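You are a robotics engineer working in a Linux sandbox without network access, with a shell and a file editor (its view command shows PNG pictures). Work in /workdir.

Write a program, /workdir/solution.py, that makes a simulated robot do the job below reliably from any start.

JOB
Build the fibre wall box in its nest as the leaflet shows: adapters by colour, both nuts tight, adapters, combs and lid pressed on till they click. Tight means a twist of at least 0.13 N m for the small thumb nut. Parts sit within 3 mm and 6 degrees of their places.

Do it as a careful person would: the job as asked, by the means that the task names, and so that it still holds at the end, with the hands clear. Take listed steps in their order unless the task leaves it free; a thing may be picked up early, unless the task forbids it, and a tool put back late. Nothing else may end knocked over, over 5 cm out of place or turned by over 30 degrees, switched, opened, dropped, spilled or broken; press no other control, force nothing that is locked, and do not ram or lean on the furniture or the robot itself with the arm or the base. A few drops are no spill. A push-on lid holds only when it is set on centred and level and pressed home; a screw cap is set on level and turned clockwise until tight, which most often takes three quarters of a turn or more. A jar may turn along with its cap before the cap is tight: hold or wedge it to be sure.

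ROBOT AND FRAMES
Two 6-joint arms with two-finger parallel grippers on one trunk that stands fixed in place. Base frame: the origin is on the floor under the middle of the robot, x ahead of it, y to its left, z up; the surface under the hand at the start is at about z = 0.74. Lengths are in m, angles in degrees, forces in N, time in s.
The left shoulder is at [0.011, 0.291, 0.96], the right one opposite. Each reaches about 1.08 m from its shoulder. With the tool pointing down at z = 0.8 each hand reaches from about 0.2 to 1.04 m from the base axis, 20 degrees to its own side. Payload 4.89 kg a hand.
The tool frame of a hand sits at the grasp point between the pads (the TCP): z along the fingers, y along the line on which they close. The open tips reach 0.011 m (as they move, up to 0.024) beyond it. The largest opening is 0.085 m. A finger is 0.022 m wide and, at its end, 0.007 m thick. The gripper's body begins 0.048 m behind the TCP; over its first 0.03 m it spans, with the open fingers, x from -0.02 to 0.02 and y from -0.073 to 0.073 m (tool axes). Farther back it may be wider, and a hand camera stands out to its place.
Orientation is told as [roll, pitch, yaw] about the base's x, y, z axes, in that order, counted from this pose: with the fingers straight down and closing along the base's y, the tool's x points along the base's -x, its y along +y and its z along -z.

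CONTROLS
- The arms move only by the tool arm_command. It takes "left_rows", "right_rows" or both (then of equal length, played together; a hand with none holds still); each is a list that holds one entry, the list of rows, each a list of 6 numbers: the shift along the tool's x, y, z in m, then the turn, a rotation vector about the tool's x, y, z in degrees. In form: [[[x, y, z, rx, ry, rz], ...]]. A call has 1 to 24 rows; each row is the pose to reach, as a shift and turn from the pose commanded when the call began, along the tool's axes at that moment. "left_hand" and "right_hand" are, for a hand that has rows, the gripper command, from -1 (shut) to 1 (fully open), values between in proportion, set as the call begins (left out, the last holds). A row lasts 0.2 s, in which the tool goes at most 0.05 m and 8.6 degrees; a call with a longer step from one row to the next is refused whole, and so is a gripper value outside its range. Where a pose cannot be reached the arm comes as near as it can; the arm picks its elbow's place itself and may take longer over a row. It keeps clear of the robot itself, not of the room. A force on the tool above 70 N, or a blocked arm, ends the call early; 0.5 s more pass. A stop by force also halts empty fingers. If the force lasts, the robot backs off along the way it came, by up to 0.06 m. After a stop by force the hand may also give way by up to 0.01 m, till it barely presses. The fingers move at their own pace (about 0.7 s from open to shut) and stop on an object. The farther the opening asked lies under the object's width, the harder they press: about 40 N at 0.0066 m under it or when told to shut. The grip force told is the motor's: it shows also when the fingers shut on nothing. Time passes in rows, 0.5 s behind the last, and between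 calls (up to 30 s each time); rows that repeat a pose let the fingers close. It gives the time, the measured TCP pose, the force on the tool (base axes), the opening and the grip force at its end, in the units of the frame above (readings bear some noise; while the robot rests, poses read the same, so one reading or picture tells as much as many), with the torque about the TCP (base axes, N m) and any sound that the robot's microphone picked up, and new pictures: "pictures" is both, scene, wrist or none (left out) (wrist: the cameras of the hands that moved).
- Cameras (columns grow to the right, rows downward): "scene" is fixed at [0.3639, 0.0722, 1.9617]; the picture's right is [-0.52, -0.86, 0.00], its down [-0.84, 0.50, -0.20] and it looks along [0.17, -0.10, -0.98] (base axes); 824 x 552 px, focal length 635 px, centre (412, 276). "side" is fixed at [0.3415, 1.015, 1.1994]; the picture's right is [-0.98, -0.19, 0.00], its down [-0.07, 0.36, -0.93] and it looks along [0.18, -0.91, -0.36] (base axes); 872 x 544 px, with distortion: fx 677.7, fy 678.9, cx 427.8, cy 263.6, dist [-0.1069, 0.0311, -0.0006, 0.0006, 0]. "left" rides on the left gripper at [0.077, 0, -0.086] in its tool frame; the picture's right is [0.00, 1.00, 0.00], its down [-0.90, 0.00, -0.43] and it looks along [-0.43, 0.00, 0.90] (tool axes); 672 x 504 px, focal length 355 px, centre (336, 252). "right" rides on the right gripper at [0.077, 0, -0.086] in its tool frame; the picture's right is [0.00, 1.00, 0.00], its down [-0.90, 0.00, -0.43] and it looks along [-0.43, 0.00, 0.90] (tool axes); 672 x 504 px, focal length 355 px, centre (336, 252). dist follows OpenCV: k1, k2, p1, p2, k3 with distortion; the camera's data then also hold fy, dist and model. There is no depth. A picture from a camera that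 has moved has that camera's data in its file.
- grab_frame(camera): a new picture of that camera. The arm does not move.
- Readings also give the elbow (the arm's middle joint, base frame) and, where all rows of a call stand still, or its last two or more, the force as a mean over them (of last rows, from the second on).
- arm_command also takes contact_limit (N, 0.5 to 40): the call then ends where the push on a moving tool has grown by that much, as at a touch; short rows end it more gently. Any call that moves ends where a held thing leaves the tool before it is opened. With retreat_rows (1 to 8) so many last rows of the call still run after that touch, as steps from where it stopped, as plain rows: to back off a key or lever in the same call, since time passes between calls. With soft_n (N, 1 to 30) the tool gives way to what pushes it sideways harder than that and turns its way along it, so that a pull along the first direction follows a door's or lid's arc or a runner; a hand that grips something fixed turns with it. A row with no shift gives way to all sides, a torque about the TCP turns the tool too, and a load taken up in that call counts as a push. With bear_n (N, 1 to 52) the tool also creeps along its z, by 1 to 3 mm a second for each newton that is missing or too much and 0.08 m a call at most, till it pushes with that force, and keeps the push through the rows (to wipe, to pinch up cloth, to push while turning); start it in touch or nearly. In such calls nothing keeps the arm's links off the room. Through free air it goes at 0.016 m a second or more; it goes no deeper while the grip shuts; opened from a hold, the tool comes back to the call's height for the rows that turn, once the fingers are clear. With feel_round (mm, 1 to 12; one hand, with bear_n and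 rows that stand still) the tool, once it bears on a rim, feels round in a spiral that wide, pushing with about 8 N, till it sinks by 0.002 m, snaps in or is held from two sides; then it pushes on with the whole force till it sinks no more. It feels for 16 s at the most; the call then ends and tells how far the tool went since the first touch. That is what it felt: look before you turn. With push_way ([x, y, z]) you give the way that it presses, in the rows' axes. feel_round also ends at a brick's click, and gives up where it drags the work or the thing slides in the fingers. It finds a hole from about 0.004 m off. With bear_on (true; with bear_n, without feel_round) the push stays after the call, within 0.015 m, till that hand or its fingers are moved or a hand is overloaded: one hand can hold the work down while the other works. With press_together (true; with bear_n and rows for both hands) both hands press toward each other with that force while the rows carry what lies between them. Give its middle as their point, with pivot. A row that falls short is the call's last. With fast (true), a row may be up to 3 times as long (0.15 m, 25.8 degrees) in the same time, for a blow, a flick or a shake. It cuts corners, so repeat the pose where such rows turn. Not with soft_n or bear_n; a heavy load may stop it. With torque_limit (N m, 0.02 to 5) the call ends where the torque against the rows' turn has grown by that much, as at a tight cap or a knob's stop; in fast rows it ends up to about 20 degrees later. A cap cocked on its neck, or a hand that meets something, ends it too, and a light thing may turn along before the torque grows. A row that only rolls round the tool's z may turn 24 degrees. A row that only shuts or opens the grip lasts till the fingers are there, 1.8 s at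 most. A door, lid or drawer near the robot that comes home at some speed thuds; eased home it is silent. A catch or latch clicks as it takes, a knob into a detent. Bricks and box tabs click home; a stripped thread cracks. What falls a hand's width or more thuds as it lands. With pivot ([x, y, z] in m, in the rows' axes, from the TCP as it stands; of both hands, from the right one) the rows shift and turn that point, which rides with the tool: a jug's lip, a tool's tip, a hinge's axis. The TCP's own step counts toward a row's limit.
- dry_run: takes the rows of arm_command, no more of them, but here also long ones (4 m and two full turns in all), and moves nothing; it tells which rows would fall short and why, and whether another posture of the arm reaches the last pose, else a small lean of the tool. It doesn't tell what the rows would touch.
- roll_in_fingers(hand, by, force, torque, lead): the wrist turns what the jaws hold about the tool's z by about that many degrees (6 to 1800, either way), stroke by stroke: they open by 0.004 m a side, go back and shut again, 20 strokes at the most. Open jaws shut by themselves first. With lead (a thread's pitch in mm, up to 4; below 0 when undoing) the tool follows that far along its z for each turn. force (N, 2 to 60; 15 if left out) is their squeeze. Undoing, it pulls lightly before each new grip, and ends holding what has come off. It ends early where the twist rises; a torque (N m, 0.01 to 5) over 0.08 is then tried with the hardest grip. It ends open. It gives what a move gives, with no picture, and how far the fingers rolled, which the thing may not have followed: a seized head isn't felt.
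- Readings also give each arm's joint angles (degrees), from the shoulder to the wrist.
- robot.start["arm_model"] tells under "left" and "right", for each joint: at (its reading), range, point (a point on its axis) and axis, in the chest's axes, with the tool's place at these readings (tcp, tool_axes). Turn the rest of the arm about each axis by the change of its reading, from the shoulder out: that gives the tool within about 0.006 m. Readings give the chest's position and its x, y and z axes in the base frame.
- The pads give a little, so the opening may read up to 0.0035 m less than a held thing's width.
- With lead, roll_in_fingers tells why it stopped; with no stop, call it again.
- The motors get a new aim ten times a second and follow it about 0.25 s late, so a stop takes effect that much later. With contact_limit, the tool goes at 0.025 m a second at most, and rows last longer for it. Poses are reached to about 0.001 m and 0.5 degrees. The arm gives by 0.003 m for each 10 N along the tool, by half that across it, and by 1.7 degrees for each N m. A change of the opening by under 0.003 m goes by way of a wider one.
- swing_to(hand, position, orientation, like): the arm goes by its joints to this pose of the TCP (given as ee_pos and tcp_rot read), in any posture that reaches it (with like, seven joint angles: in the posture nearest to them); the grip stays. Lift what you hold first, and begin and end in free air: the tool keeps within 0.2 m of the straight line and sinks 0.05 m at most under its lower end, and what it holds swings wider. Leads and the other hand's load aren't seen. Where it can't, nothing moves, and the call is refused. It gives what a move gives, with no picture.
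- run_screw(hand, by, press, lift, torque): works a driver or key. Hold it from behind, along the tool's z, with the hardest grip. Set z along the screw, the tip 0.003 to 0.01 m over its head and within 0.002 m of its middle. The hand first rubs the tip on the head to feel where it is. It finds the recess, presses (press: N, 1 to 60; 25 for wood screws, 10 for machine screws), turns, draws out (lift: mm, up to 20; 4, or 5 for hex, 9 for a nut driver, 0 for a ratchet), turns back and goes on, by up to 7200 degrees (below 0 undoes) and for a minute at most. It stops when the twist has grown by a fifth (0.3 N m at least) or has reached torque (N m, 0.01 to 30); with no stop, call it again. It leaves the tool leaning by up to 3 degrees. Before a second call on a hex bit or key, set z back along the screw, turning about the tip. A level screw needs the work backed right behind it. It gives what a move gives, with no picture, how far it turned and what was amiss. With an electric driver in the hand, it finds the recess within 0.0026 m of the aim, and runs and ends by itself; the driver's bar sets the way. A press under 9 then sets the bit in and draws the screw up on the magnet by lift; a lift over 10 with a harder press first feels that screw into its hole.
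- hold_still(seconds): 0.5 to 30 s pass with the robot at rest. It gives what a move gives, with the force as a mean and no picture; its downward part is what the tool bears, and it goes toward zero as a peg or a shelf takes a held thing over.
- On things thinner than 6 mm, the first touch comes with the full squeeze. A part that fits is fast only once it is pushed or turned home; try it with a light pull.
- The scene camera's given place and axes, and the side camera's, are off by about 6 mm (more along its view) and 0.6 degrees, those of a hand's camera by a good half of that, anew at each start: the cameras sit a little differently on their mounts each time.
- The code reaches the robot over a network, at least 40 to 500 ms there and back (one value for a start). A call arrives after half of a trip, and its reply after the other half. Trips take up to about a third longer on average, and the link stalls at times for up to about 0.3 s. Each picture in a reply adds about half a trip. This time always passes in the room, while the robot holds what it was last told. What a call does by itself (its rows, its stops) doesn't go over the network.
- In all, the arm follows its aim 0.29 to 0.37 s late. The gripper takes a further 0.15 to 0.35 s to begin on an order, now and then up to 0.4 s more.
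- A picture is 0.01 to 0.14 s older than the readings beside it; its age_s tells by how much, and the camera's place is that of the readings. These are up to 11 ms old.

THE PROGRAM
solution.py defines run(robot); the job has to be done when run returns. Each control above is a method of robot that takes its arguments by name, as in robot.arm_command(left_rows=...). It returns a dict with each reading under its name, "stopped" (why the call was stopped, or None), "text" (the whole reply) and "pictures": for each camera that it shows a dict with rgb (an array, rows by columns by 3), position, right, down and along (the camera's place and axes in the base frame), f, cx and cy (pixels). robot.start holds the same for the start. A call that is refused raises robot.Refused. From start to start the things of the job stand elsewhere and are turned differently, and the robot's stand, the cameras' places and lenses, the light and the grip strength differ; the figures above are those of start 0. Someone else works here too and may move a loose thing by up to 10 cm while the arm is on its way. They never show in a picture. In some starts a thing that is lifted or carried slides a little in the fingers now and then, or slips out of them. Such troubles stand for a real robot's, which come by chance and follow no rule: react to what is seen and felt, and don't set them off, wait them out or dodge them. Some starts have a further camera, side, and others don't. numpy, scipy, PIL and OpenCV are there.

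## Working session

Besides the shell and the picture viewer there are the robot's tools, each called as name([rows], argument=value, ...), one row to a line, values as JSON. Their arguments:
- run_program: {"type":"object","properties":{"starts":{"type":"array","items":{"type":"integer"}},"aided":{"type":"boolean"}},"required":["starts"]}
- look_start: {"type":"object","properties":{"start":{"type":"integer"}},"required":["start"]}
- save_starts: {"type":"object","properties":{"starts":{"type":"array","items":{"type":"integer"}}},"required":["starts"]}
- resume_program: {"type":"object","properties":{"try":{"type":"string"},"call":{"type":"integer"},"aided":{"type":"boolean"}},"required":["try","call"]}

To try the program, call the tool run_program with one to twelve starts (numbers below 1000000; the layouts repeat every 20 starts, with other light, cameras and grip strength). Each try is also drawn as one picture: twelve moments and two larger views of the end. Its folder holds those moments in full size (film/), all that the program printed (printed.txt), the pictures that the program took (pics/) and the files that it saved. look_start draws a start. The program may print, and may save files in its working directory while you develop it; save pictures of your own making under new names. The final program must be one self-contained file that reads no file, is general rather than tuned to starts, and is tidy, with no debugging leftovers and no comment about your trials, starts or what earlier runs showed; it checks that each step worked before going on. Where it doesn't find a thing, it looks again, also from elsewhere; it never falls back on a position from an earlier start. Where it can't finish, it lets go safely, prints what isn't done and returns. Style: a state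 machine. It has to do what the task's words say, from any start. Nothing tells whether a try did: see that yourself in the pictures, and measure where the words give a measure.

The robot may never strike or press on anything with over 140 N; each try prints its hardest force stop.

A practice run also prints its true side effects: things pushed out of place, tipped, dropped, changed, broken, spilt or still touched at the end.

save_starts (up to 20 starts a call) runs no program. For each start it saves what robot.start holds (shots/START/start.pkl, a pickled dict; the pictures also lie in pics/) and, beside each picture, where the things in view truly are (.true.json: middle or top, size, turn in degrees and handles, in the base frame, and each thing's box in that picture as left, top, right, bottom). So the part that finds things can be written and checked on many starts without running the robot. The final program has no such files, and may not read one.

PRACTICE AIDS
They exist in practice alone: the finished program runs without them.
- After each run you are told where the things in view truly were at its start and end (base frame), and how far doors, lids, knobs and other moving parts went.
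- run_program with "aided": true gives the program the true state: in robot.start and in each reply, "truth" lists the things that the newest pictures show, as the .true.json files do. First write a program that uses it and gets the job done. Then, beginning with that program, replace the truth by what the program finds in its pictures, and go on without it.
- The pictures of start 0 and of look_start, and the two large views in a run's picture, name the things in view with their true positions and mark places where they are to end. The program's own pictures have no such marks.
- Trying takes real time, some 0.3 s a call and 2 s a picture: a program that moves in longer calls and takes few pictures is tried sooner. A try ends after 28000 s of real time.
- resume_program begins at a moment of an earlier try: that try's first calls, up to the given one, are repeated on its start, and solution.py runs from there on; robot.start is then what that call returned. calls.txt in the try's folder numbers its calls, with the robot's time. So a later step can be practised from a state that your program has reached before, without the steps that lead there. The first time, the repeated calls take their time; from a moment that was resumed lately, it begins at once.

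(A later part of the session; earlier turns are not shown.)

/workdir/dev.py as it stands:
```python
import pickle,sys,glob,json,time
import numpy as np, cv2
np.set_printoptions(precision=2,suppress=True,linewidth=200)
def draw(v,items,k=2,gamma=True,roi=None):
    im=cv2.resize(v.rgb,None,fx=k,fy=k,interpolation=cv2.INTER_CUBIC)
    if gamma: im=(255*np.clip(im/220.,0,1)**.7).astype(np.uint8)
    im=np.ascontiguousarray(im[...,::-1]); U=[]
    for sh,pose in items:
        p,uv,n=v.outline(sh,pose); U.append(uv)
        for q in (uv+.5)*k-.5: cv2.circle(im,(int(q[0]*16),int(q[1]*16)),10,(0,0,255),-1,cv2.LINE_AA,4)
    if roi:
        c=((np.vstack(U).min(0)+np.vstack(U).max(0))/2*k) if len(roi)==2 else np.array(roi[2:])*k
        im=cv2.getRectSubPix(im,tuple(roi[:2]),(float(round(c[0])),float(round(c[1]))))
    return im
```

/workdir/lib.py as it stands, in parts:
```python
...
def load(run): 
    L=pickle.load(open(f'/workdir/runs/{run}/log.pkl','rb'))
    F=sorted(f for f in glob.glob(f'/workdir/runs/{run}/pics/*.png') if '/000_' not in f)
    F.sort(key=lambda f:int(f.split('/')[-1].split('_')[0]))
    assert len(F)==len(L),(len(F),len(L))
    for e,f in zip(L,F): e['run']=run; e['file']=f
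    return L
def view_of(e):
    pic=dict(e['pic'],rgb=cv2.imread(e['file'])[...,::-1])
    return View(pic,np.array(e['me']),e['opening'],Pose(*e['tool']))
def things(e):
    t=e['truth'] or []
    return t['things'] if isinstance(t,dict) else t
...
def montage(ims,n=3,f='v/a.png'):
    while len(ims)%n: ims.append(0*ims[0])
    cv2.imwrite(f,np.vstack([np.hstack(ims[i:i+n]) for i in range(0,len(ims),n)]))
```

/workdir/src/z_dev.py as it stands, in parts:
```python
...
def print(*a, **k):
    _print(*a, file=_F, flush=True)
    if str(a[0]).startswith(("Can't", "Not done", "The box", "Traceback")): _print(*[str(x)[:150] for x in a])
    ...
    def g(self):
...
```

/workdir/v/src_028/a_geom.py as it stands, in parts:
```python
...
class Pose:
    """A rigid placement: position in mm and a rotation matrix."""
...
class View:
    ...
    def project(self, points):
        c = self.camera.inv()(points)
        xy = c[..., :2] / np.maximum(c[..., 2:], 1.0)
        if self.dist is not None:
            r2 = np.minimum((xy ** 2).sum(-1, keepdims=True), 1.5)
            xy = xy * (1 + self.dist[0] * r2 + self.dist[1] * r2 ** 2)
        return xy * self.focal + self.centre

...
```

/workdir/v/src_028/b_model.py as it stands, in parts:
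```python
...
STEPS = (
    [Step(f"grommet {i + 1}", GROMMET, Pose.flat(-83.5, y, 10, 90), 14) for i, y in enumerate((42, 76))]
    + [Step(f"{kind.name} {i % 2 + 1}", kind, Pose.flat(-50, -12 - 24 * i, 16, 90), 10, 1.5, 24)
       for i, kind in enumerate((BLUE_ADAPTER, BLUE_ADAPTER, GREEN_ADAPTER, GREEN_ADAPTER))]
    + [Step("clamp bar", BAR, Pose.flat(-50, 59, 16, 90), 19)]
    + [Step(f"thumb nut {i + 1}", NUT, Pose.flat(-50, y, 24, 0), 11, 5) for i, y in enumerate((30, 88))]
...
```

run_program(starts=[400,403,406,409,414,416,418,419], aided=true)

```text
start 400: the program ran to its end; ended at 1110 s after 408 calls; force stops 0; side effects: none; picture: runs/029_start400/film.png
truly, at the start (base frame, m): cable grommet middle [0.388, -0.058, 0.747], turned 78.0 degrees; cable grommet middle [0.535, -0.247, 0.747], turned -106.0 degrees; fibre spool middle [0.472, -0.027, 0.747], turned 103.0 degrees; fibre spool middle [0.534, -0.411, 0.747], turned 31.0 degrees; splitter module middle [0.725, -0.373, 0.746], turned 86.0 degrees; cable clamp bar middle [0.451, 0.081, 0.744], turned 140.0 degrees; white splice cassette middle [0.878, -0.335, 0.744], turned -95.0 degrees; cassette cover middle [0.796, -0.051, 0.744], turned -104.0 degrees; blue adapter middle [0.68, -0.187, 0.745], turned -114.0 degrees; blue adapter middle [0.538, -0.173, 0.745], turned 112.0 degrees; green adapter middle [0.531, -0.324, 0.745], turned 179.0 degrees; green adapter middle [0.618, -0.121, 0.745], turned -59.0 degrees; small thumb nut middle [0.644, 0.393, 0.746], turned -126.0 degrees; small thumb nut middle [0.418, 0.411, 0.746], turned 50.0 degrees; splice comb middle [0.443, -0.185, 0.745], turned -41.0 degrees; splice comb middle [0.602, -0.362, 0.745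], turned -165.0 degrees
truly, at the end (base frame, m): cable grommet middle [0.475, 0.094, 0.752], turned 95.0 degrees; cable grommet middle [0.472, 0.128, 0.751], turned -85.0 degrees; fibre spool middle [0.462, -0.028, 0.747], turned 109.0 degrees; fibre spool middle [0.534, -0.411, 0.747], turned 31.0 degrees; splitter module middle [0.725, -0.373, 0.746], turned 86.0 degrees; cable clamp bar middle [0.505, 0.115, 0.761], turned 95.0 degrees; white splice cassette middle [0.878, -0.335, 0.744], turned -95.0 degrees; cassette cover middle [0.796, -0.051, 0.744], turned -104.0 degrees; blue adapter middle [0.512, 0.043, 0.763], turned -86.0 degrees; blue adapter middle [0.514, 0.019, 0.764], turned 95.0 degrees; green adapter middle [0.516, -0.004, 0.764], turned -86.0 degrees; green adapter middle [0.518, -0.028, 0.765], turned -85.0 degrees; small thumb nut middle [0.505, 0.085, 0.776], turned -109.0 degrees; small thumb nut middle [0.418, 0.411, 0.746], turned 50.0 degrees; splice comb middle [0.443, -0.185, 0.745], turned -41.0 degrees; splice comb middle [0.602, -0.362, 0.745], turned -165.0 degrees
Can't go on: too many attempts at one step
Not done: thumb nut 1, thumb nut 2, splitter, spool 1, spool 2, cassette, comb 1, comb 2, cassette cover, lid

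start 403: the program ran to its end; ended at 1773 s after 708 calls; force stops 0; side effects: none; picture: runs/029_start403/film.png
truly, at the start (base frame, m): cable grommet middle [0.538, 0.129, 0.747], turned -50.0 degrees; cable grommet middle [0.797, -0.456, 0.747], turned 33.0 degrees; fibre spool middle [0.876, -0.375, 0.747], turned 122.0 degrees; fibre spool middle [0.599, 0.133, 0.747], turned -24.0 degrees; splitter module middle [0.549, -0.41, 0.746], turned 77.0 degrees; cable clamp bar middle [0.692, 0.258, 0.744], turned -109.0 degrees; white splice cassette middle [0.939, -0.28, 0.744], turned -174.0 degrees; cassette cover middle [0.904, 0.006, 0.744], turned 108.0 degrees; blue adapter middle [0.786, -0.202, 0.745], turned -157.0 degrees; blue adapter middle [0.723, -0.248, 0.745], turned -107.0 degrees; green adapter middle [0.627, -0.316, 0.745], turned -118.0 degrees; green adapter middle [0.612, -0.122, 0.745], turned 65.0 degrees; small thumb nut middle [0.517, 0.224, 0.746], turned 177.0 degrees; small thumb nut middle [0.468, 0.283, 0.746], turned 103.0 degrees; splice comb middle [0.47, -0.118, 0.745], turned 142.0 degrees; splice comb middle [0.651, -0.367, 0.745], turned 123.0 degrees
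truly, at the end (base frame, m): cable grommet middle [0.679, 0.245, 0.758], turned 72.0 degrees; cable grommet middle [0.689, 0.277, 0.754], turned 72.0 degrees; fibre spool middle [0.876, -0.375, 0.747], turned 122.0 degrees; fibre spool middle [0.599, 0.133, 0.747], turned -24.0 degrees; splitter module middle [0.549, -0.41, 0.746], turned 77.0 degrees; cable clamp bar middle [0.716, 0.25, 0.761], turned 72.0 degrees; white splice cassette middle [0.939, -0.28, 0.744], turned -174.0 degrees; cassette cover middle [0.904, 0.006, 0.744], turned 108.0 degrees; blue adapter middle [0.695, 0.184, 0.769], turned -108.0 degrees; blue adapter middle [0.687, 0.161, 0.772], turned -107.0 degrees; green adapter middle [0.68, 0.138, 0.774], turned -108.0 degrees; green adapter middle [0.673, 0.115, 0.777], turned -107.0 degrees; small thumb nut middle [0.707, 0.225, 0.774], turned -130.0 degrees; small thumb nut middle [0.725, 0.28, 0.772], turned 94.0 degrees; splice comb middle [0.47, -0.118, 0.745], turned 142.0 degrees; splice comb middle [0.651, -0.367, 0.745], turned 123.0 degrees
Can't go on: too many attempts at one step
Not done: thumb nut 2, splitter, spool 1, spool 2, cassette, comb 1, comb 2, cassette cover, lid

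start 406: the program ran to its end; ended at 1838 s after 782 calls; force stops 0; side effects: none; picture: runs/029_start406/film.png
truly, at the start (base frame, m): cable grommet middle [0.626, 0.043, 0.747], turned 99.0 degrees; cable grommet middle [0.618, -0.416, 0.747], turned -64.0 degrees; fibre spool middle [0.619, -0.057, 0.747], turned 13.0 degrees; fibre spool middle [0.661, -0.271, 0.747], turned 176.0 degrees; splitter module middle [0.53, -0.055, 0.746], turned -71.0 degrees; cable clamp bar middle [0.639, 0.504, 0.744], turned 9.0 degrees; white splice cassette middle [0.867, -0.251, 0.744], turned -104.0 degrees; cassette cover middle [0.894, -0.016, 0.744], turned -88.0 degrees; blue adapter middle [0.781, -0.161, 0.745], turned -155.0 degrees; blue adapter middle [0.628, -0.211, 0.745], turned -149.0 degrees; green adapter middle [0.764, -0.321, 0.745], turned 18.0 degrees; green adapter middle [0.571, -0.138, 0.745], turned -104.0 degrees; small thumb nut middle [0.552, 0.342, 0.746], turned -74.0 degrees; small thumb nut middle [0.475, 0.427, 0.746], turned 27.0 degrees; splice comb middle [0.574, -0.196, 0.745], turned 68.0 degrees; splice comb middle [0.578, -0.289, 0.745], turned 132.0 degrees
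truly, at the end (base frame, m): cable grommet middle [0.664, 0.088, 0.757], turned 90.0 degrees; cable grommet middle [0.664, 0.122, 0.757], turned -90.0 degrees; fibre spool middle [0.784, 0.118, 0.757], turned -77.0 degrees; fibre spool middle [0.783, -0.026, 0.757], turned -94.0 degrees; splitter module middle [0.784, 0.046, 0.756], turned -90.0 degrees; cable clamp bar middle [0.698, 0.105, 0.76], turned -91.0 degrees; white splice cassette middle [0.783, 0.045, 0.769], turned 90.0 degrees; cassette cover middle [0.783, 0.046, 0.778], turned -90.0 degrees; blue adapter middle [0.697, 0.009, 0.761], turned 90.0 degrees; blue adapter middle [0.697, 0.033, 0.761], turned -90.0 degrees; green adapter middle [0.697, -0.039, 0.761], turned 90.0 degrees; green adapter middle [0.697, -0.015, 0.761], turned -91.0 degrees; small thumb nut middle [0.697, 0.133, 0.77], turned 91.0 degrees; small thumb nut middle [0.697, 0.075, 0.77], turned -2.0 degrees; splice comb middle [0.783, 0.073, 0.774], turned 90.0 degrees; splice comb middle [0.783, 0.017, 0.774], turned -90.0 degrees
The box is built.

start 409: the program ran to its end; ended at 1738 s after 673 calls; force stops 0; side effects: none; picture: runs/029_start409/film.png
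truly, at the start (base frame, m): cable grommet middle [0.602, -0.268, 0.747], turned -31.0 degrees; cable grommet middle [0.593, -0.045, 0.747], turned -137.0 degrees; fibre spool middle [0.931, -0.23, 0.747], turned 54.0 degrees; fibre spool middle [0.857, -0.262, 0.747], turned -168.0 degrees; splitter module middle [0.804, -0.52, 0.746], turned 41.0 degrees; cable clamp bar middle [0.616, -0.11, 0.744], turned 155.0 degrees; white splice cassette middle [0.833, -0.373, 0.744], turned 179.0 degrees; cassette cover middle [0.936, -0.091, 0.744], turned 85.0 degrees; blue adapter middle [0.81, -0.206, 0.745], turned -104.0 degrees; blue adapter middle [0.695, -0.266, 0.745], turned -76.0 degrees; green adapter middle [0.801, -0.437, 0.745], turned -112.0 degrees; green adapter middle [0.802, -0.148, 0.745], turned -149.0 degrees; small thumb nut middle [0.541, 0.149, 0.746], turned 85.0 degrees; small thumb nut middle [0.613, 0.402, 0.746], turned -63.0 degrees; splice comb middle [0.52, -0.271, 0.745], turned 66.0 degrees; splice comb middle [0.587, -0.313, 0.745], turned 129.0 degrees
truly, at the end (base frame, m): cable grommet middle [0.714, 0.071, 0.757], turned 90.0 degrees; cable grommet middle [0.714, 0.037, 0.757], turned 90.0 degrees; fibre spool middle [0.833, -0.077, 0.757], turned -96.0 degrees; fibre spool middle [0.833, 0.067, 0.757], turned 99.0 degrees; splitter module middle [0.833, -0.005, 0.756], turned 90.0 degrees; cable clamp bar middle [0.746, 0.054, 0.76], turned -90.0 degrees; white splice cassette middle [0.833, -0.005, 0.769], turned -90.0 degrees; cassette cover middle [0.833, -0.006, 0.778], turned 90.0 degrees; blue adapter middle [0.747, -0.017, 0.761], turned -90.0 degrees; blue adapter middle [0.747, -0.041, 0.761], turned -90.0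 degrees; green adapter middle [0.747, -0.065, 0.761], turned -90.0 degrees; green adapter middle [0.747, -0.089, 0.761], turned -89.0 degrees; small thumb nut middle [0.747, 0.025, 0.77], turned -23.0 degrees; small thumb nut middle [0.747, 0.083, 0.77], turned -81.0 degrees; splice comb middle [0.833, -0.033, 0.774], turned 90.0 degrees; splice comb middle [0.833, 0.023, 0.774], turned 90.0 degrees
The box is built.

start 414: the program ran to its end; ended at 1883 s after 803 calls; force stops 0; side effects: none; picture: runs/029_start414/film.png
truly, at the start (base frame, m): cable grommet middle [0.67, -0.263, 0.747], turned -104.0 degrees; cable grommet middle [0.804, -0.4, 0.747], turned -77.0 degrees; fibre spool middle [0.559, -0.116, 0.747], turned 75.0 degrees; fibre spool middle [0.831, -0.333, 0.747], turned -9.0 degrees; splitter module middle [0.54, -0.268, 0.746], turned -6.0 degrees; cable clamp bar middle [0.612, 0.072, 0.744], turned 64.0 degrees; white splice cassette middle [0.975, -0.282, 0.744], turned -35.0 degrees; cassette cover middle [0.912, -0.004, 0.744], turned 81.0 degrees; blue adapter middle [0.694, -0.142, 0.745], turned 155.0 degrees; blue adapter middle [0.76, -0.259, 0.745], turned -128.0 degrees; green adapter middle [0.839, -0.277, 0.745], turned -97.0 degrees; green adapter middle [0.843, -0.179, 0.745], turned -81.0 degrees; small thumb nut middle [0.543, 0.17, 0.746], turned 2.0 degrees; small thumb nut middle [0.542, 0.3, 0.746], turned -55.0 degrees; splice comb middle [0.552, -0.216, 0.745], turned -93.0 degrees; splice comb middle [0.691, -0.435, 0.745], turned -157.0 degrees
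truly, at the end (base frame, m): cable grommet middle [0.664, 0.087, 0.757], turned 90.0 degrees; cable grommet middle [0.664, 0.121, 0.757], turned -90.0 degrees; fibre spool middle [0.782, 0.117, 0.757], turned 75.0 degrees; fibre spool middle [0.782, -0.027, 0.757], turned 81.0 degrees; splitter module middle [0.783, 0.045, 0.756], turned -90.0 degrees; cable clamp bar middle [0.697, 0.104, 0.76], turned -90.0 degrees; white splice cassette middle [0.782, 0.045, 0.769], turned -90.0 degrees; cassette cover middle [0.783, 0.045, 0.778], turned 90.0 degrees; blue adapter middle [0.697, 0.009, 0.761], turned -90.0 degrees; blue adapter middle [0.696, 0.033, 0.761], turned -90.0 degrees; green adapter middle [0.697, -0.015, 0.761], turned -89.0 degrees; green adapter middle [0.697, -0.039, 0.761], turned -90.0 degrees; small thumb nut middle [0.696, 0.075, 0.77], turned 73.0 degrees; small thumb nut middle [0.696, 0.133, 0.77], turned -74.0 degrees; splice comb middle [0.782, 0.073, 0.774], turned -91.0 degrees; splice comb middle [0.782, 0.017, 0.774], turned -91.0 degrees
The box is built.

start 416: the program ran to its end; ended at 1596 s after 642 calls; force stops 0; side effects: none; picture: runs/029_start416/film.png
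truly, at the start (base frame, m): cable grommet middle [0.783, -0.176, 0.747], turned -21.0 degrees; cable grommet middle [0.55, 0.069, 0.747], turned 71.0 degrees; fibre spool middle [0.619, 0.123, 0.747], turned 81.0 degrees; fibre spool middle [0.923, -0.351, 0.747], turned -108.0 degrees; splitter module middle [0.834, -0.271, 0.746], turned -51.0 degrees; cable clamp bar middle [0.566, 0.414, 0.744], turned 14.0 degrees; white splice cassette middle [0.897, -0.115, 0.744], turned -92.0 degrees; cassette cover middle [0.919, 0.094, 0.744], turned -86.0 degrees; blue adapter middle [0.621, -0.049, 0.745], turned -54.0 degrees; blue adapter middle [0.635, -0.123, 0.745], turned -119.0 degrees; green adapter middle [0.75, -0.314, 0.745], turned -41.0 degrees; green adapter middle [0.698, -0.218, 0.745], turned -68.0 degrees; small thumb nut middle [0.588, 0.323, 0.746], turned -167.0 degrees; small thumb nut middle [0.624, 0.37, 0.746], turned -88.0 degrees; splice comb middle [0.572, -0.157, 0.745], turned 89.0 degrees; splice comb middle [0.49, -0.213, 0.745], turned -173.0 degrees
truly, at the end (base frame, m): cable grommet middle [0.663, 0.121, 0.757], turned 90.0 degrees; cable grommet middle [0.663, 0.087, 0.757], turned -90.0 degrees; fibre spool middle [0.783, -0.027, 0.757], turned 156.0 degrees; fibre spool middle [0.783, 0.118, 0.757], turned -19.0 degrees; splitter module middle [0.783, 0.045, 0.756], turned 90.0 degrees; cable clamp bar middle [0.698, 0.104, 0.76], turned -90.0 degrees; white splice cassette middle [0.783, 0.045, 0.769], turned -90.0 degrees; cassette cover middle [0.783, 0.045, 0.778], turned -90.0 degrees; blue adapter middle [0.697, 0.009, 0.761], turned -90.0 degrees; blue adapter middle [0.697, 0.033, 0.761], turned -91.0 degrees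; green adapter middle [0.697, -0.039, 0.761], turned -89.0 degrees; green adapter middle [0.697, -0.015, 0.761], turned -90.0 degrees; small thumb nut middle [0.697, 0.133, 0.77], turned -165.0 degrees; small thumb nut middle [0.697, 0.075, 0.77], turned -93.0 degrees; splice comb middle [0.783, 0.073, 0.774], turned 90.0 degrees; splice comb middle [0.783, 0.017, 0.774], turned -90.0 degrees
The box is built.

start 418: the program ran to its end; ended at 1857 s after 749 calls; force stops 0; side effects: none; picture: runs/029_start418/film.png
truly, at the start (base frame, m): cable grommet middle [0.645, -0.043, 0.747], turned -72.0 degrees; cable grommet middle [0.871, -0.292, 0.747], turned -68.0 degrees; fibre spool middle [0.946, -0.205, 0.747], turned 30.0 degrees; fibre spool middle [0.603, -0.449, 0.747], turned -175.0 degrees; splitter module middle [0.811, -0.368, 0.746], turned -33.0 degrees; cable clamp bar middle [0.697, 0.452, 0.744], turned -56.0 degrees; white splice cassette middle [1.028, -0.315, 0.744], turned 25.0 degrees; cassette cover middle [0.933, -0.006, 0.744], turned -92.0 degrees; blue adapter middle [0.835, -0.184, 0.745], turned 149.0 degrees; blue adapter middle [0.783, -0.164, 0.745], turned -18.0 degrees; green adapter middle [0.68, -0.419, 0.745], turned 3.0 degrees; green adapter middle [0.767, -0.237, 0.745], turned -78.0 degrees; small thumb nut middle [0.641, 0.189, 0.746], turned 67.0 degrees; small thumb nut middle [0.664, 0.338, 0.746], turned 55.0 degrees; splice comb middle [0.709, -0.311, 0.745], turned -121.0 degrees; splice comb middle [0.531, -0.324, 0.745], turned 11.0 degrees
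truly, at the end (base frame, m): cable grommet middle [0.714, 0.037, 0.757], turned -90.0 degrees; cable grommet middle [0.714, 0.071, 0.757], turned 90.0 degrees; fibre spool middle [0.833, -0.077, 0.757], turned 119.0 degrees; fibre spool middle [0.834, 0.067, 0.757], turned 96.0 degrees; splitter module middle [0.833, -0.005, 0.756], turned 90.0 degrees; cable clamp bar middle [0.747, 0.054, 0.76], turned -90.0 degrees; white splice cassette middle [0.833, -0.005, 0.769], turned -90.0 degrees; cassette cover middle [0.833, -0.005, 0.778], turned 90.0 degrees; blue adapter middle [0.747, -0.017, 0.761], turned -90.0 degrees; blue adapter middle [0.747, -0.041, 0.761], turned 90.0 degrees; green adapter middle [0.747, -0.065, 0.761], turned 90.0 degrees; green adapter middle [0.747, -0.089, 0.761], turned -90.0 degrees; small thumb nut middle [0.747, 0.025, 0.77], turned 143.0 degrees; small thumb nut middle [0.747, 0.083, 0.77], turned 38.0 degrees; splice comb middle [0.833, -0.033, 0.774], turned -90.0 degrees; splice comb middle [0.833, 0.023, 0.774], turned -90.0 degrees
The box is built.

start 419: the program ran to its end; ended at 897 s after 419 calls; force stops 0; side effects: none; picture: runs/029_start419/film.png
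truly, at the start (base frame, m): cable grommet middle [0.701, -0.335, 0.747], turned 0.0 degrees; cable grommet middle [0.873, -0.148, 0.747], turned -76.0 degrees; fibre spool middle [0.812, -0.157, 0.747], turned 91.0 degrees; fibre spool middle [0.55, -0.17, 0.747], turned 83.0 degrees; splitter module middle [0.833, -0.392, 0.746], turned -87.0 degrees; cable clamp bar middle [0.651, 0.183, 0.744], turned 178.0 degrees; white splice cassette middle [0.983, -0.289, 0.744], turned -178.0 degrees; cassette cover middle [0.904, -0.003, 0.744], turned -92.0 degrees; blue adapter middle [0.738, -0.127, 0.745], turned -51.0 degrees; blue adapter middle [0.764, -0.231, 0.745], turned 129.0 degrees; green adapter middle [0.645, -0.404, 0.745], turned 153.0 degrees; green adapter middle [0.668, -0.197, 0.745], turned 77.0 degrees; small thumb nut middle [0.577, 0.14, 0.746], turned -48.0 degrees; small thumb nut middle [0.583, 0.255, 0.746], turned -123.0 degrees; splice comb middle [0.548, -0.236, 0.745], turned 152.0 degrees; splice comb middle [0.592, -0.291, 0.745], turned -159.0 degrees
truly, at the end (base frame, m): cable grommet middle [0.665, 0.087, 0.757], turned 90.0 degrees; cable grommet middle [0.664, 0.086, 0.77], turned 90.0 degrees; fibre spool middle [0.812, -0.157, 0.747], turned 91.0 degrees; fibre spool middle [0.55, -0.17, 0.747], turned 83.0 degrees; splitter module middle [0.833, -0.392, 0.746], turned -87.0 degrees; cable clamp bar middle [0.651, 0.183, 0.744], turned 178.0 degrees; white splice cassette middle [0.983, -0.289, 0.744], turned -178.0 degrees; cassette cover middle [0.904, -0.003, 0.744], turned -92.0 degrees; blue adapter middle [0.738, -0.127, 0.745], turned -51.0 degrees; blue adapter middle [0.764, -0.231, 0.745], turned 129.0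 degrees; green adapter middle [0.645, -0.404, 0.745], turned 153.0 degrees; green adapter middle [0.668, -0.197, 0.745], turned 77.0 degrees; small thumb nut middle [0.577, 0.14, 0.746], turned -48.0 degrees; small thumb nut middle [0.583, 0.255, 0.746], turned -123.0 degrees; splice comb middle [0.548, -0.236, 0.745], turned 152.0 degrees; splice comb middle [0.592, -0.291, 0.745], turned -159.0 degrees
Can't go on: too many attempts at one step
Not done: grommet 1, grommet 2, blue adapter 1, blue adapter 2, green adapter 1, green adapter 2, clamp bar, thumb nut 1, thumb nut 2, splitter, spool
```

```bash
cd /workdir; for d in runs/029*; do echo "== $d"; grep -E "^FORCED|fit inspect|^HUNT|^Setback|thud| pop" $d/dev.txt | grep -v "forced drop" | sed -E 's/^ +//; s/ \[ *[-0-9. ]+\]$//; s/np\.//; s/p\[.*\] T/ T/' | cut -c1-125 | head -48; done
```

```text
== runs/029_start400
Setback in CARRY: the part has slid in the fingers
HUNT green adapter (False_, 0)
FORCED drop thumb nut 1 0
fit inspect thumb nut 1 d[ 0.1 -0.4  4.4] tilt0.5 a0.5 s0.94 views 4 clicked False
HUNT thumb nut (True_, 12)
HUNT thumb nut (True_, 12)
HUNT thumb nut (True_, 12)
HUNT thumb nut (True_, 12)
HUNT thumb nut (True_, 11)
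HUNT thumb nut (True_, 11)
HUNT thumb nut (True_, 11)
HUNT thumb nut (True_, 12)
HUNT thumb nut (True_, 11)
HUNT thumb nut (True_, 11)
HUNT thumb nut (True_, 12)
== runs/029_start403
FORCED drop grommet 1 0
fit inspect grommet 1 d[-0.2  1.2 -0.4] tilt2.3 a3.0 s0.44 views 4 clicked False
HUNT grommet (True_, 42)
HUNT grommet (False_, 0)
FORCED drop green adapter 1 3
fit inspect green adapter 1 d[ 0.3 -0.2  2.4] tilt10.9 a11.9 s0.21 views 4 clicked False
HUNT green adapter (False_, 0)
Setback in PRESS: green adapter 2 does not click and may be upside down
HUNT green adapter (True_, 177)
HUNT green adapter (True_, 180)
HUNT green adapter (True_, 90)
HUNT green adapter (False_, 0)
Setback in PRESS: green adapter 2 does not click and may be upside down
HUNT green adapter (True_, 177)
HUNT green adapter (True_, 90)
HUNT green adapter (False_, 0)
FORCED drop thumb nut 2 0
fit inspect thumb nut 2 d[-0.1 -0.4  5.1] tilt0.4 a0.4 s0.90 views 4 clicked False
HUNT thumb nut (True_, 4)
HUNT thumb nut (True_, 7)
HUNT thumb nut (True_, 7)
HUNT thumb nut (True_, 7)
HUNT thumb nut (True_, 7)
HUNT thumb nut (True_, 7)
HUNT thumb nut (True_, 7)
HUNT thumb nut (True_, 7)
HUNT thumb nut (True_, 7)
HUNT thumb nut (True_, 7)
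== runs/029_start406
FORCED drop grommet 2 0
HUNT grommet (False_, 0)
FORCED drop blue adapter 1 0
fit inspect blue adapter 1 d[0.2 0.6 2. ] tilt0.4 a1.1 s0.97 views 4 clicked False
HUNT blue adapter (False_, 0)
FORCED drop thumb nut 1 0
fit inspect thumb nut 1 d[-1.5 -3.   4.8] tilt14.1 a14.1 s0.24 views 4 clicked False
HUNT thumb nut (True_, 180)
HUNT thumb nut (True_, 180)
Setback in SET_ASIDE: stopped in row 13 (right hand): the held thing left the tool; the commanded pose is now the measured on
fit inspect thumb nut 1 d[-1.5 -1.5  5.3] tilt9.0 a9.0 s0.26 views 4 clicked False
HUNT thumb nut (True_, 180)
HUNT thumb nut (True_, 90)
HUNT thumb nut (False_, 0)
FORCED drop cassette 3
fit inspect cassette d[ 0.4 -0.5  1.2] tilt2.1 a2.2 s0.11 views 4 clicked False
HUNT cassette None
HUNT cassette (True_, 30)
HUNT cassette (False_, 0)
Setback in CARRY: the part has slid in the fingers
HUNT comb (False_, 0)
FORCED drop comb 2 0
fit inspect comb 2 d[-0.2 -0.2  0.7] tilt1.2 a1.6 s0.91 views 4 clicked False
HUNT comb (False_, 0)
FORCED drop cassette cover 0
fit inspect cassette cover d[-0.3  0.1  0.1] tilt0.7 a0.7 s0.91 views 4 clicked False
FORCED drop lid 3
fit inspect lid d[-0.4 -0.9  1. ] tilt1.6 a1.7 s0.05 views 4 clicked False
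HUNT lid None
HUNT lid (True_, 8)
HUNT lid (False_, 0)
== runs/029_start409
FORCED drop grommet 2 2
fit inspect grommet 2 d[ 0.8 -0.4  0.4] tilt2.6 a2.8 s0.28 views 4 clicked False
HUNT grommet (True_, 90)
HUNT grommet (False_, 0)
FORCED drop green adapter 1 4
Setback in CARRY: stopped in row 10 (right hand): the held thing left the tool; the commanded pose is now the measured one
HUNT green adapter (False_, 0)
FORCED drop splitter 2
fit inspect splitter d[-2.1 -0.2  1.7] tilt12.5 a12.5 s0.94 views 4 clicked False
HUNT splitter (False_, 0)
FORCED drop spool 2 3
fit inspect spool 2 d[-0.6  0.6  3.2] tilt3.1 a3.1 s0.12 views 4 clicked False
HUNT spool (True_, 25)
HUNT spool (False_, 0)
FORCED drop cassette 0
fit inspect cassette d[0.6 0.1 5.3] tilt6.2 a6.2 s0.77 views 4 clicked False
HUNT cassette (False_, 0)
FORCED drop cassette cover 2
fit inspect cassette cover d[ 0.1  0.2 -8.3] tilt1.6 a1.6 s0.63 views 4 clicked False
HUNT cassette cover (True_, 20)
HUNT cassette cover (False_, 0)
FORCED drop lid 0
fit inspect lid d[-0.1 -0.2  1.8] tilt0.1 a0.1 s0.95 views 4 clicked False
HUNT lid (False_, 0)
== runs/029_start414
FORCED drop grommet 1 4
fit inspect grommet 1 d[0.4 0.  0.7] tilt2.0 a2.0 s0.16 views 4 clicked False
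HUNT grommet (True_, 90)
HUNT grommet (False_, 0)
FORCED drop clamp bar 2
fit inspect clamp bar d[ 1.7 -1.1  2.1] tilt10.3 a10.8 s0.38 views 4 clicked False
HUNT clamp bar (True_, 90)
HUNT clamp bar (True_, 90)
HUNT clamp bar (False_, 0)
FORCED drop splitter 0
fit inspect splitter d[-2.   0.5  1.2] tilt11.4 a11.4 s0.86 views 4 clicked False
HUNT splitter (False_, 0)
FORCED drop cassette 3
fit inspect cassette d[-0.   0.9  2.6] tilt1.6 a1.6 s0.13 views 4 clicked False
HUNT cassette (True_, 12)
HUNT cassette (False_, 0)
FORCED drop comb 2 0
fit inspect comb 2 d[-0.2 -0.9  1. ] tilt1.2 a1.9 s0.92 views 4 clicked False
HUNT comb (False_, 0)
FORCED drop cassette cover 4
fit inspect cassette cover d[ 0.4 -0.2 -8.7] tilt0.9 a0.9 s0.73 views 4 clicked False
HUNT cassette cover (True_, 21)
HUNT cassette cover (False_, 0)
FORCED drop lid 4
fit inspect lid d[-0.4 -0.8  1.9] tilt1.5 a1.7 s0.03 views 4 clicked False
HUNT lid None
HUNT lid None
HUNT lid (True_, 10)
HUNT lid (False_, 0)
== runs/029_start416
FORCED drop grommet 1 0
fit inspect grommet 1 d[-0.3 -0.2 -0.3] tilt0.2 a0.2 s0.83 views 4 clicked False
Setback in APPROACH: the blue adapter is not where it was
HUNT blue adapter (False_, 0)
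FORCED drop green adapter 2 0
fit inspect green adapter 2 d[ 0.7 -0.1  1.4] tilt1.6 a1.6 s0.94 views 4 clicked False
HUNT green adapter (False_, 0)
FORCED drop thumb nut 1 2
fit inspect thumb nut 1 d[ 0.1 -1.2  3.1] tilt5.2 a5.2 s0.26 views 4 clicked False
HUNT thumb nut (True_, 90)
Setback in APPROACH: what looked like the thumb nut does not fit its shape
HUNT thumb nut (True_, 90)
HUNT thumb nut (True_, 90)
HUNT thumb nut (False_, 0)
FORCED drop cassette 0
fit inspect cassette d[ 0.2  0.8 -0.5] tilt0.6 a0.6 s0.98 views 4 clicked False
FORCED drop comb 1 3
fit inspect comb 1 d[-0.2  1.1 -1.1] tilt12.6 a12.6 s0.24 views 4 clicked False
HUNT comb (True_, 0)
HUNT comb (False_, 0)
Setback in CARRY: the part has slid in the fingers
HUNT comb (False_, 0)
FORCED drop cassette cover 0
fit inspect cassette cover d[-0.1  0.3 -0.3] tilt0.3 a0.3 s0.81 views 4 clicked False
FORCED drop lid 0
fit inspect lid d[ 1.1 -0.2  8.2] tilt0.0 a3.7 s0.97 views 4 clicked False
HUNT lid (False_, 0)
== runs/029_start418
FORCED drop splitter 2
fit inspect splitter d[-0.6 -0.7 -0.4] tilt3.6 a3.6 s0.88 views 4 clicked False
HUNT splitter (False_, 0)
FORCED drop spool 2 0
fit inspect spool 2 d[-0.2  0.4 -0.3] tilt1.7 a1.7 s0.92 views 4 clicked False
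FORCED drop cassette 3
fit inspect cassette d[ 0.3 -0.1  1.2] tilt1.4 a1.4 s0.11 views 4 clicked False
HUNT cassette (True_, 29)
HUNT cassette (False_, 0)
Setback in CARRY: stopped in row 10 (left hand): the held thing left the tool; the commanded pose is now the measured one
fit inspect cassette d[0.3 0.6 1.8] tilt1.3 a1.3 s0.09 views 4 clicked False
HUNT cassette (False_, 0)
FORCED drop comb 1 2
fit inspect comb 1 d[-1.7 -1.3 -2.8] tilt15.2 a15.2 s0.32 views 4 clicked False
HUNT comb (True_, 59)
Setback in GRASP: stopped in row 1 (right hand): the held thing left the tool; the commanded pose is now the measured one
HUNT comb (True_, 163)
Setback in INSERT: comb 1 does not go into its seat
HUNT comb (False_, 0)
Setback in APPROACH: no way to take hold of the comb where it seems to lie
HUNT comb (True_, 0)
HUNT comb (False_, 0)
FORCED drop comb 2 0
fit inspect comb 2 d[-0.5 -1.1  1.4] tilt0.8 a1.8 s0.94 views 4 clicked False
HUNT comb (False_, 0)
FORCED drop cassette cover 0
fit inspect cassette cover d[-0.6  0.2 -0.2] tilt0.6 a0.6 s0.91 views 4 clicked False
FORCED drop lid 0
fit inspect lid d[-0.2  0.   1.5] tilt0.2 a0.2 s0.89 views 4 clicked False
HUNT lid (False_, 0)
== runs/029_start419
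FORCED drop grommet 1 0
fit inspect grommet 1 d[ 1.4  3.  -2.4] tilt12.0 a12.1 s0.48 views 4 clicked False
HUNT grommet None
Setback in GRASP: the fingers closed to 0 mm, not on the grommet
HUNT grommet (False_, 0)
Setback in INSERT: grommet 1 does not go into its seat
HUNT grommet (False_, 0)
Setback in INSERT: grommet 1 does not go into its seat
HUNT grommet (False_, 0)
Setback in INSERT: grommet 1 does not go into its seat
HUNT grommet (False_, 0)
Setback in INSERT: grommet 1 does not go into its seat
HUNT grommet (False_, 0)
Setback in INSERT: grommet 1 does not go into its seat
```

```bash
cd /workdir; awk '/^FORCED drop thumb nut 1/{n=1} n' runs/029_start400/dev.txt | cut -c1-150 | sed -n '18,50p'; echo; awk '/^GRASP green adapter 2/{n=1} n' runs/029_start403/dev.txt | cut -c1-150 | head -40; echo; grep -B2 -E "^HUNT (lid|cassette|grommet).* None" runs/029*/dev.txt | cut -c1-150;  grep -h -B2 -E "^HUNT (lid|cassette).*True" runs/029*/dev.txt | cut -c1-110
```

```text
   #188 t456 l n1 p[597.7  75.2 879.6] d[0. 0. 0.] a0.1 F[-0.1  0.1 -0.1] T-0.02 w84.7 g0   
     fit inspect thumb nut 1 d[ 0.1 -0.4  4.4] tilt0.5 a0.5 s0.94 views 4 clicked False
APPROACH thumb nut 1
   #189 t461 l n14 p[597.8  74.  845.8] d[ 0.3 -0.2  0.1] a0.4 F[ 1.  -0.9 -0.4] T-0.01 w84.7 g0 85.2  
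   #190 t462 l n1 p[597.8  74.1 845.9] d[0.  0.1 0.1] a0.0 F[0.1 0.1 0.1] T0.00 w84.7 g0   
  plan left [597.8  74.3 768. ] -0.1 12.1 False astray grip [ 0.   0.  27.7] 0 0 lay 0 w 17.4 17.4 31.4 tool tilt 0
GRASP thumb nut 1
   #191 t464 l n1 p[598.   74.1 844.8] d[ 0.4 -0.2 -0.9] a0.1 F[ 0.3  0.1 -0.2] T-0.01 w31.8 g0 31.4  
   #192 t468 l n13 p[597.2  74.5 802.6] d[-0.4  0.2 -0.1] a0.1 F[-0.2 -0.   0.1] T0.04 w31.8 g0   
   #193 t470 l n4 p[597.   74.5 795.6] d[-0.6  0.2 -0.1] a0.1 F[ 0.1 -0.1 -0.2] T-0.02 w31.8 g0   
   #194 t472 l n1 p[597.   74.7 795.7] d[0.  0.2 0.1] a0.0 F[-0.2  0.9  0.2] T-0.01 w18.1 g33 0  
  held [ 0.   0.  27.7] 0.0 -0.0
SET_ASIDE thumb nut 1
   #195 t474 l n7 p[507.3  83.5 795.8] d[-0.4 -1.3  3.5] a0.4 F[1.4 0.3 4.3] T-0.04 w17.5 g33   
   #196 t476 l n14 p[506.7  83.4 796.1] d[-0.6 -0.1 34.7] a0.3 F[ 0.5  0.6 -0.5] T-0.02 w17.5 g33   stopped in row 2 (left hand): the force on the too
   #197 t477 l n1 p[507.   83.5 796.4] d[-0.3  0.   0.3] a0.3 F[-0.3  0.2 -0.5] T0.03 w27.0 g0 26.5  
   #198 t479 l n3 p[507.1  84.1 843.9] d[-0.2  0.6 -2.2] a0.3 F[-0.3 -0.1  0.1] T-0.04 w27.0 g0   
APPROACH thumb nut 1
SEARCH thumb nut 1
   #199 t484 l n20 p[507.8  83.6 881.2] d[1.1 0.2 1.6] a0.2 F[0.5 0.3 0.1] T0.04 w85.1 g0 85.2  
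   #200 t485 l n1 p[507.8  83.6 881.3] d[0.  0.  0.1] a0.1 F[-0.   0.3  0. ] T0.01 w85.1 g0   
   #201 t491 l n24 p[507.5  83.7 881.1] d[0.6 0.3 0.4] a0.3 F[-0.3 -0.1  0.3] T0.02 w85.1 g0 85.2  
   #202 t493 l n5 p[507.3  83.5 879.5] d[ 0.6  0.1 -0.1] a0.2 F[ 0.3 -0.1 -0.1] T-0.01 w85.1 g0 85.2  
   #203 t495 l n1 p[507.3  83.5 879.5] d[0. 0. 0.] a0.0 F[-0.1 -0.  -0.3] T0.00 w85.1 g0   
   #204 t497 l n7 p[507.1  83.4 880.4] d[0.4 0.  0.8] a0.2 F[-0.3 -0.4  0. ] T-0.03 w85.1 g0 85.2  
   #205 t498 l n1 p[507.1  83.5 880.4] d[0.  0.1 0. ] a0.1 F[ 0.2 -0.2 -0.1] T-0.03 w85.1 g0   
   #206 t504 l n21 p[506.2  84.  879.9] d[-0.5  0.6  0.3] a0.2 F[-1.1 -0.5  0.7] T-0.01 w85.1 g0 85.2  
   #207 t505 l n1 p[506.2  84.  879.9] d[0. 0. 0.] a0.1 F[ 0.4  0.1 -0.4] T0.02 w85.1 g0   
     hunt fit [509.5  93.8 745.6] up 1.00 yaw -44 s0.43 m0.26
     hunt fit [507.8  83.2 775.8] up 0.98 yaw -1 s0.94 m0.95
HUNT thumb nut (np.True_, 12) [506.7  83.4 768.4 506.7  83.4 768.4]
APPROACH thumb nut 1
   #208 t519 l n16 p[502.4  81.7 846.1] d[-0.8 -1.6 -0.9] a0.3 F[-0.2  0.  -0.5] T0.00 w85.1 g0 85.2  

GRASP green adapter 2
   #215 t480 r n2 p[597.3 -67.9 814.8] d[ 0.1  0.4 -0.3] a0.2 F[-0.3  0.3  0.1] T0.01 w41.8 g0 41.4  
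   #216 t484 r n13 p[597.2 -68.2 771.9] d[-0.   0.1 -0.2] a0.2 F[-0.1  0.2 -0.2] T0.00 w41.8 g0   
   #217 t486 r n4 p[597.2 -68.5 764.7] d[-0.  -0.2 -0.4] a0.2 F[-0.1  0.1  0. ] T0.01 w41.8 g0   
   #218 t487 r n1 p[597.3 -68.5 764.9] d[0.1 0.  0.2] a0.4 F[-0.1 -0.3  0.3] T0.03 w27.9 g20 0  
  held [-0.4 -0.  25. ] 0.0 0.0
CARRY green adapter 2
   #219 t490 r n9 p[697.  -40.  801.1] d[ 0.1 -0.7  0.2] a0.4 F[ 1.1 -0.2 -0.3] T0.02 w27.9 g20   
   #220 t491 r n1 p[696.9 -39.8 800.8] d[-0.1  0.2 -0.3] a0.0 F[-0.1  0.   0.2] T0.02 w27.9 g20   
     slid False
INSERT green adapter 2
   #221 t492 r n1 p[696.3 -39.6 794.7] d[-0.6 -0.3 13.8] a0.5 F[ 0.6 -0.1 -0.3] T-0.01 w27.9 g20   
   #222 t495 r n10 p[697.  -39.  780.8] d[ 0.1  0.3 -0.1] a0.5 F[-0.  -0.   2.5] T0.01 w27.9 g20   
RELEASE green adapter 2
   #223 t496 r n1 p[696.8 -39.2 778.8] d[-0.1  0.1 -2.1] a0.5 F[0.1 0.1 0.9] T0.01 w37.6 g0 36.900000000000006  
   #224 t498 r n3 p[696.8 -39.2 829.2] d[-0.1  0.1 48.3] a0.5 F[-0.5  0.3  0. ] T-0.01 w37.6 g0   
PRESS green adapter 2
   #225 t499 r n2 p[696.2 -38.5 801.6] d[-0.7  0.8 20.7] a0.2 F[-0.3  0.1  0.8] T0.00 w12.2 g0 12.399999999999999  
   #226 t501 r n8 p[697.4 -38.6 789.2] d[0.5 0.7 8.3] a0.2 F[-0.4 -0.5  4.2] T0.00 w12.2 g0   
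   #227 t503 r n4 p[697.5 -38.5 789. ] d[0.6 0.8 8.1] a0.2 F[-2.5 -0.7 10.3] T-0.05 w12.2 g0   
   #228 t505 r n4 p[697.7 -38.5 788.8] d[0.8 0.8 7.9] a0.2 F[-3.8 -2.3 15. ] T-0.01 w12.9 g1   
   #229 t507 r n4 p[697.9 -38.4 788.7] d[1.  0.9 7.8] a0.2 F[-4.6 -2.7 20.6] T-0.02 w13.4 g2   
   #230 t508 r n4 p[698.2 -38.4 788.6] d[1.3 0.9 7.7] a0.2 F[-6.4 -3.7 26.7] T0.04 w14.0 g4   
   #231 t510 r n2 p[697.5 -39.4 798.9] d[ 0.6 -0.1 18. ] a0.2 F[ 0.   0.  -0.3] T0.02 w11.9 g0   stopped in row 2 (right hand): the held thing left th
   #232 t511 r n4 p[696.9 -39.2 831.3] d[ 0.   0.1 50.4] a0.2 F[ 0.7  0.4 -0.7] T-0.03 w11.9 g0   
Setback in PRESS: green adapter 2 does not click and may be upside down
RECOVER green adapter 2
   #233 t513 r n1 p[697.  -39.2 831.4] d[0.1 0.  0.1] a0.0 F[-0.2 -0.1 -0.1] T0.02 w21.1 g0 20.9  
   #234 t514 r n2 p[696.9 -39.2 861. ] d[ 0.   0.  -0.3] a0.0 F[ 0.  -0.2  0.1] T0.03 w21.1 g0   
APPROACH green adapter 2
SEARCH green adapter 2
   #235 t516 r n6 p[696.7 -39.  879.8] d[-0.2 -0.1  0. ] a0.3 F[0.2 0.4 0.7] T0.03 w84.9 g0 85.2  
   #236 t517 r n1 p[696.7 -39.  879.7] d[ 0.   0.  -0.1] a0.0 F[ 0.1 -0.1 -0.1] T-0.02 w84.9 g0   
   #237 t523 r n24 p[697.4 -38.3 880.2] d[0.6 0.6 0.4] a0.1 F[ 0.2 -0.9  0. ] T0.05 w84.9 g0 85.2  
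   #238 t524 r n4 p[697.  -38.7 880.2] d[0.1 0.2 0.4] a0.2 F[ 0.2 -0.4  0.1] T0.00 w84.9 g0 85.2  
   #239 t525 r n1 p[697.  -38.7 880.2] d[0. 0. 0.] a0.1 F[-0.  0.  0.] T-0.05 w84.9 g0   
   #240 t528 r n8 p[697.  -38.7 880.2] d[0.1 0.2 0.4] a0.1 F[ 0.6  0.  -0.6] T0.02 w84.9 g0 85.2  
   #241 t529 r n1 p[697.  -38.7 880.1] d[ 0.   0.  -0.1] a0.0 F[ 0.  0. -0.] T-0.01 w84.9 g0   
   #242 t534 r n21 p[696.9 -38.9 879.1] d[ 0.  -0.  -0.7] a0.2 F[-0.9  0.3 -0.4] T0.01 w84.9 g0 85.2  
   #243 t535 r n1 p[696.9 -38.9 879.2] d[0.  0.  0.1] a0.1 F[-0.2 -0.   0. ] T-0.01 w84.9 g0   

runs/029_start406/dev.txt-     hunt fit [804.   10.6 768.1] up 1.00 yaw -84 s0.46 m0.12
runs/029_start406/dev.txt-     hunt fit [804.5   7.  775.2] up 0.90 yaw -87 s0.72 m0.21
runs/029_start406/dev.txt:HUNT cassette None [ 866.2 -250.8  761.2  794.5    7.7  801.8]
--
runs/029_start406/dev.txt-     hunt fit [717.  108.1 774. ] up 1.00 yaw 106 s0.16 m0.04
runs/029_start406/dev.txt-     hunt fit [743.5  90.8 792.4] up 0.99 yaw 15 s0.88 m0.28
runs/029_start406/dev.txt:HUNT lid None [790.5 318.6 795.8 752.5  85.4 799.9]
--
runs/029_start414/dev.txt-     hunt fit [720.6 111.7 786.6] up 1.00 yaw -69 s0.23 m0.07
runs/029_start414/dev.txt-     hunt fit [751.3  96.9 795.5] up 0.99 yaw 20 s0.92 m0.29
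runs/029_start414/dev.txt:HUNT lid None [791.  284.3 795.8 754.6  94.1 799.4]
--
runs/029_start414/dev.txt-     hunt fit [752.3  98.  806. ] up 1.00 yaw -160 s0.26 m0.10
runs/029_start414/dev.txt-     hunt fit [751.7  97.  795.8] up 0.99 yaw -160 s0.76 m0.31
runs/029_start414/dev.txt:HUNT lid None [ 746.6 -104.3  739.8  747.9  195.7  739.8]
--
runs/029_start419/dev.txt-     hunt fit [663.8  87.3 756.5] up -0.00 yaw 90 s0.67 m0.31
runs/029_start419/dev.txt-     hunt fit [664.2  86.5 763.8] up 0.97 yaw -89 s0.90 m0.31
runs/029_start419/dev.txt:HUNT grommet None [ 682.1 -124.   770.3  664.7   86.9  773.5]
     hunt fit [807.5   5.4 777.4] up 1.00 yaw -83 s0.30 m0.10
     hunt fit [803.9   9.9 777.7] up 0.87 yaw 91 s0.93 m0.38
HUNT cassette (np.True_, 30) [ 747.3 -104.4  740.1  747.5  195.6  740.1]
--
     hunt fit [744.   89.8 806.3] up 1.00 yaw -165 s0.16 m0.05
     hunt fit [743.6  90.9 792.6] up 0.99 yaw -165 s0.84 m0.33
HUNT lid (np.True_, 8) [ 747.3 -104.4  740.1  747.5  195.6  740.1]
--
     hunt fit [892.4 -14.3 773.5] up 1.00 yaw -118 s0.37 m0.26
     hunt fit [889.8 -17.7 767.9] up 0.94 yaw -121 s0.96 m0.50
HUNT cassette cover (np.True_, 20) [ 877.4 -204.2  761.5  835.8  -18.6  799. ]
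--
     hunt fit [789.6   8.6 768.9] up 1.00 yaw 77 s0.37 m0.27
     hunt fit [786.6  11.1 787.2] up 0.98 yaw 74 s0.91 m0.52
HUNT cassette (np.True_, 12) [ 806.1 -132.8  781.8  786.4    9.5  801.7]
--
     hunt fit [839.5  12.3 771.9] up 1.00 yaw -128 s0.24 m0.24
     hunt fit [836.7  10.1 769.4] up 0.93 yaw -131 s0.89 m0.53
HUNT cassette cover (np.True_, 21) [ 823.6 -155.   762.5  790.9    4.8  799.7]
--
     hunt fit [725.9 125.3 773.3] up 1.00 yaw -53 s0.18 m0.12
     hunt fit [726.7 123.3 786.2] up 0.98 yaw -163 s0.89 m0.44
HUNT lid (np.True_, 10) [791.  284.3 795.8 754.6  94.1 799.4]
--
     hunt fit [853.5 -38.7 768. ] up 1.00 yaw -85 s0.49 m0.17
     hunt fit [855.3 -38.2 776.5] up 0.87 yaw 90 s0.97 m0.38
HUNT cassette (np.True_, 29) [ 856.6 -183.1  779.5  835.4  -39.1  798.3]
```

```bash
cd /workdir; cat > t49.py <<'E'
from lib import *
ims=[]
for r in ('029_start419','029_start403'):
    L=load(r); g=[e for e in L if e['tag']=='inspect grommet 1'][:4]
    for e in g:
        v=view_of(e); seat=Pose(*e['box'])@STEPS[0].seat; u,w=np.int32(v.project(seat.p+(0,0,7)))
        im=cv2.imread(e['file']); im=cv2.copyMakeBorder(im,80,80,80,80,0)[w+20:w+140,u+20:u+140]; ims.append(cv2.resize(im,None,fx=4,fy=4,interpolation=cv2.INTER_CUBIC))
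    print([(np.round(np.array(t['centre'])*1000),t['yaw'],t.get('tilt')) for t in things(g[0]) if 'grom' in t['name']],seat.p)
montage(ims,4)
E
python3 t49.py
```

```text
[(array([664.,  86., 764.]), 89.0, 14), (array([ 873., -148.,  747.]), -76.0, 0)] [663.58  87.27 749.63]
[(array([660.,  88., 765.]), -115.0, 42), (array([ 797., -456.,  747.]), 33.0, 0)] [662.89  86.7  749.77]
```

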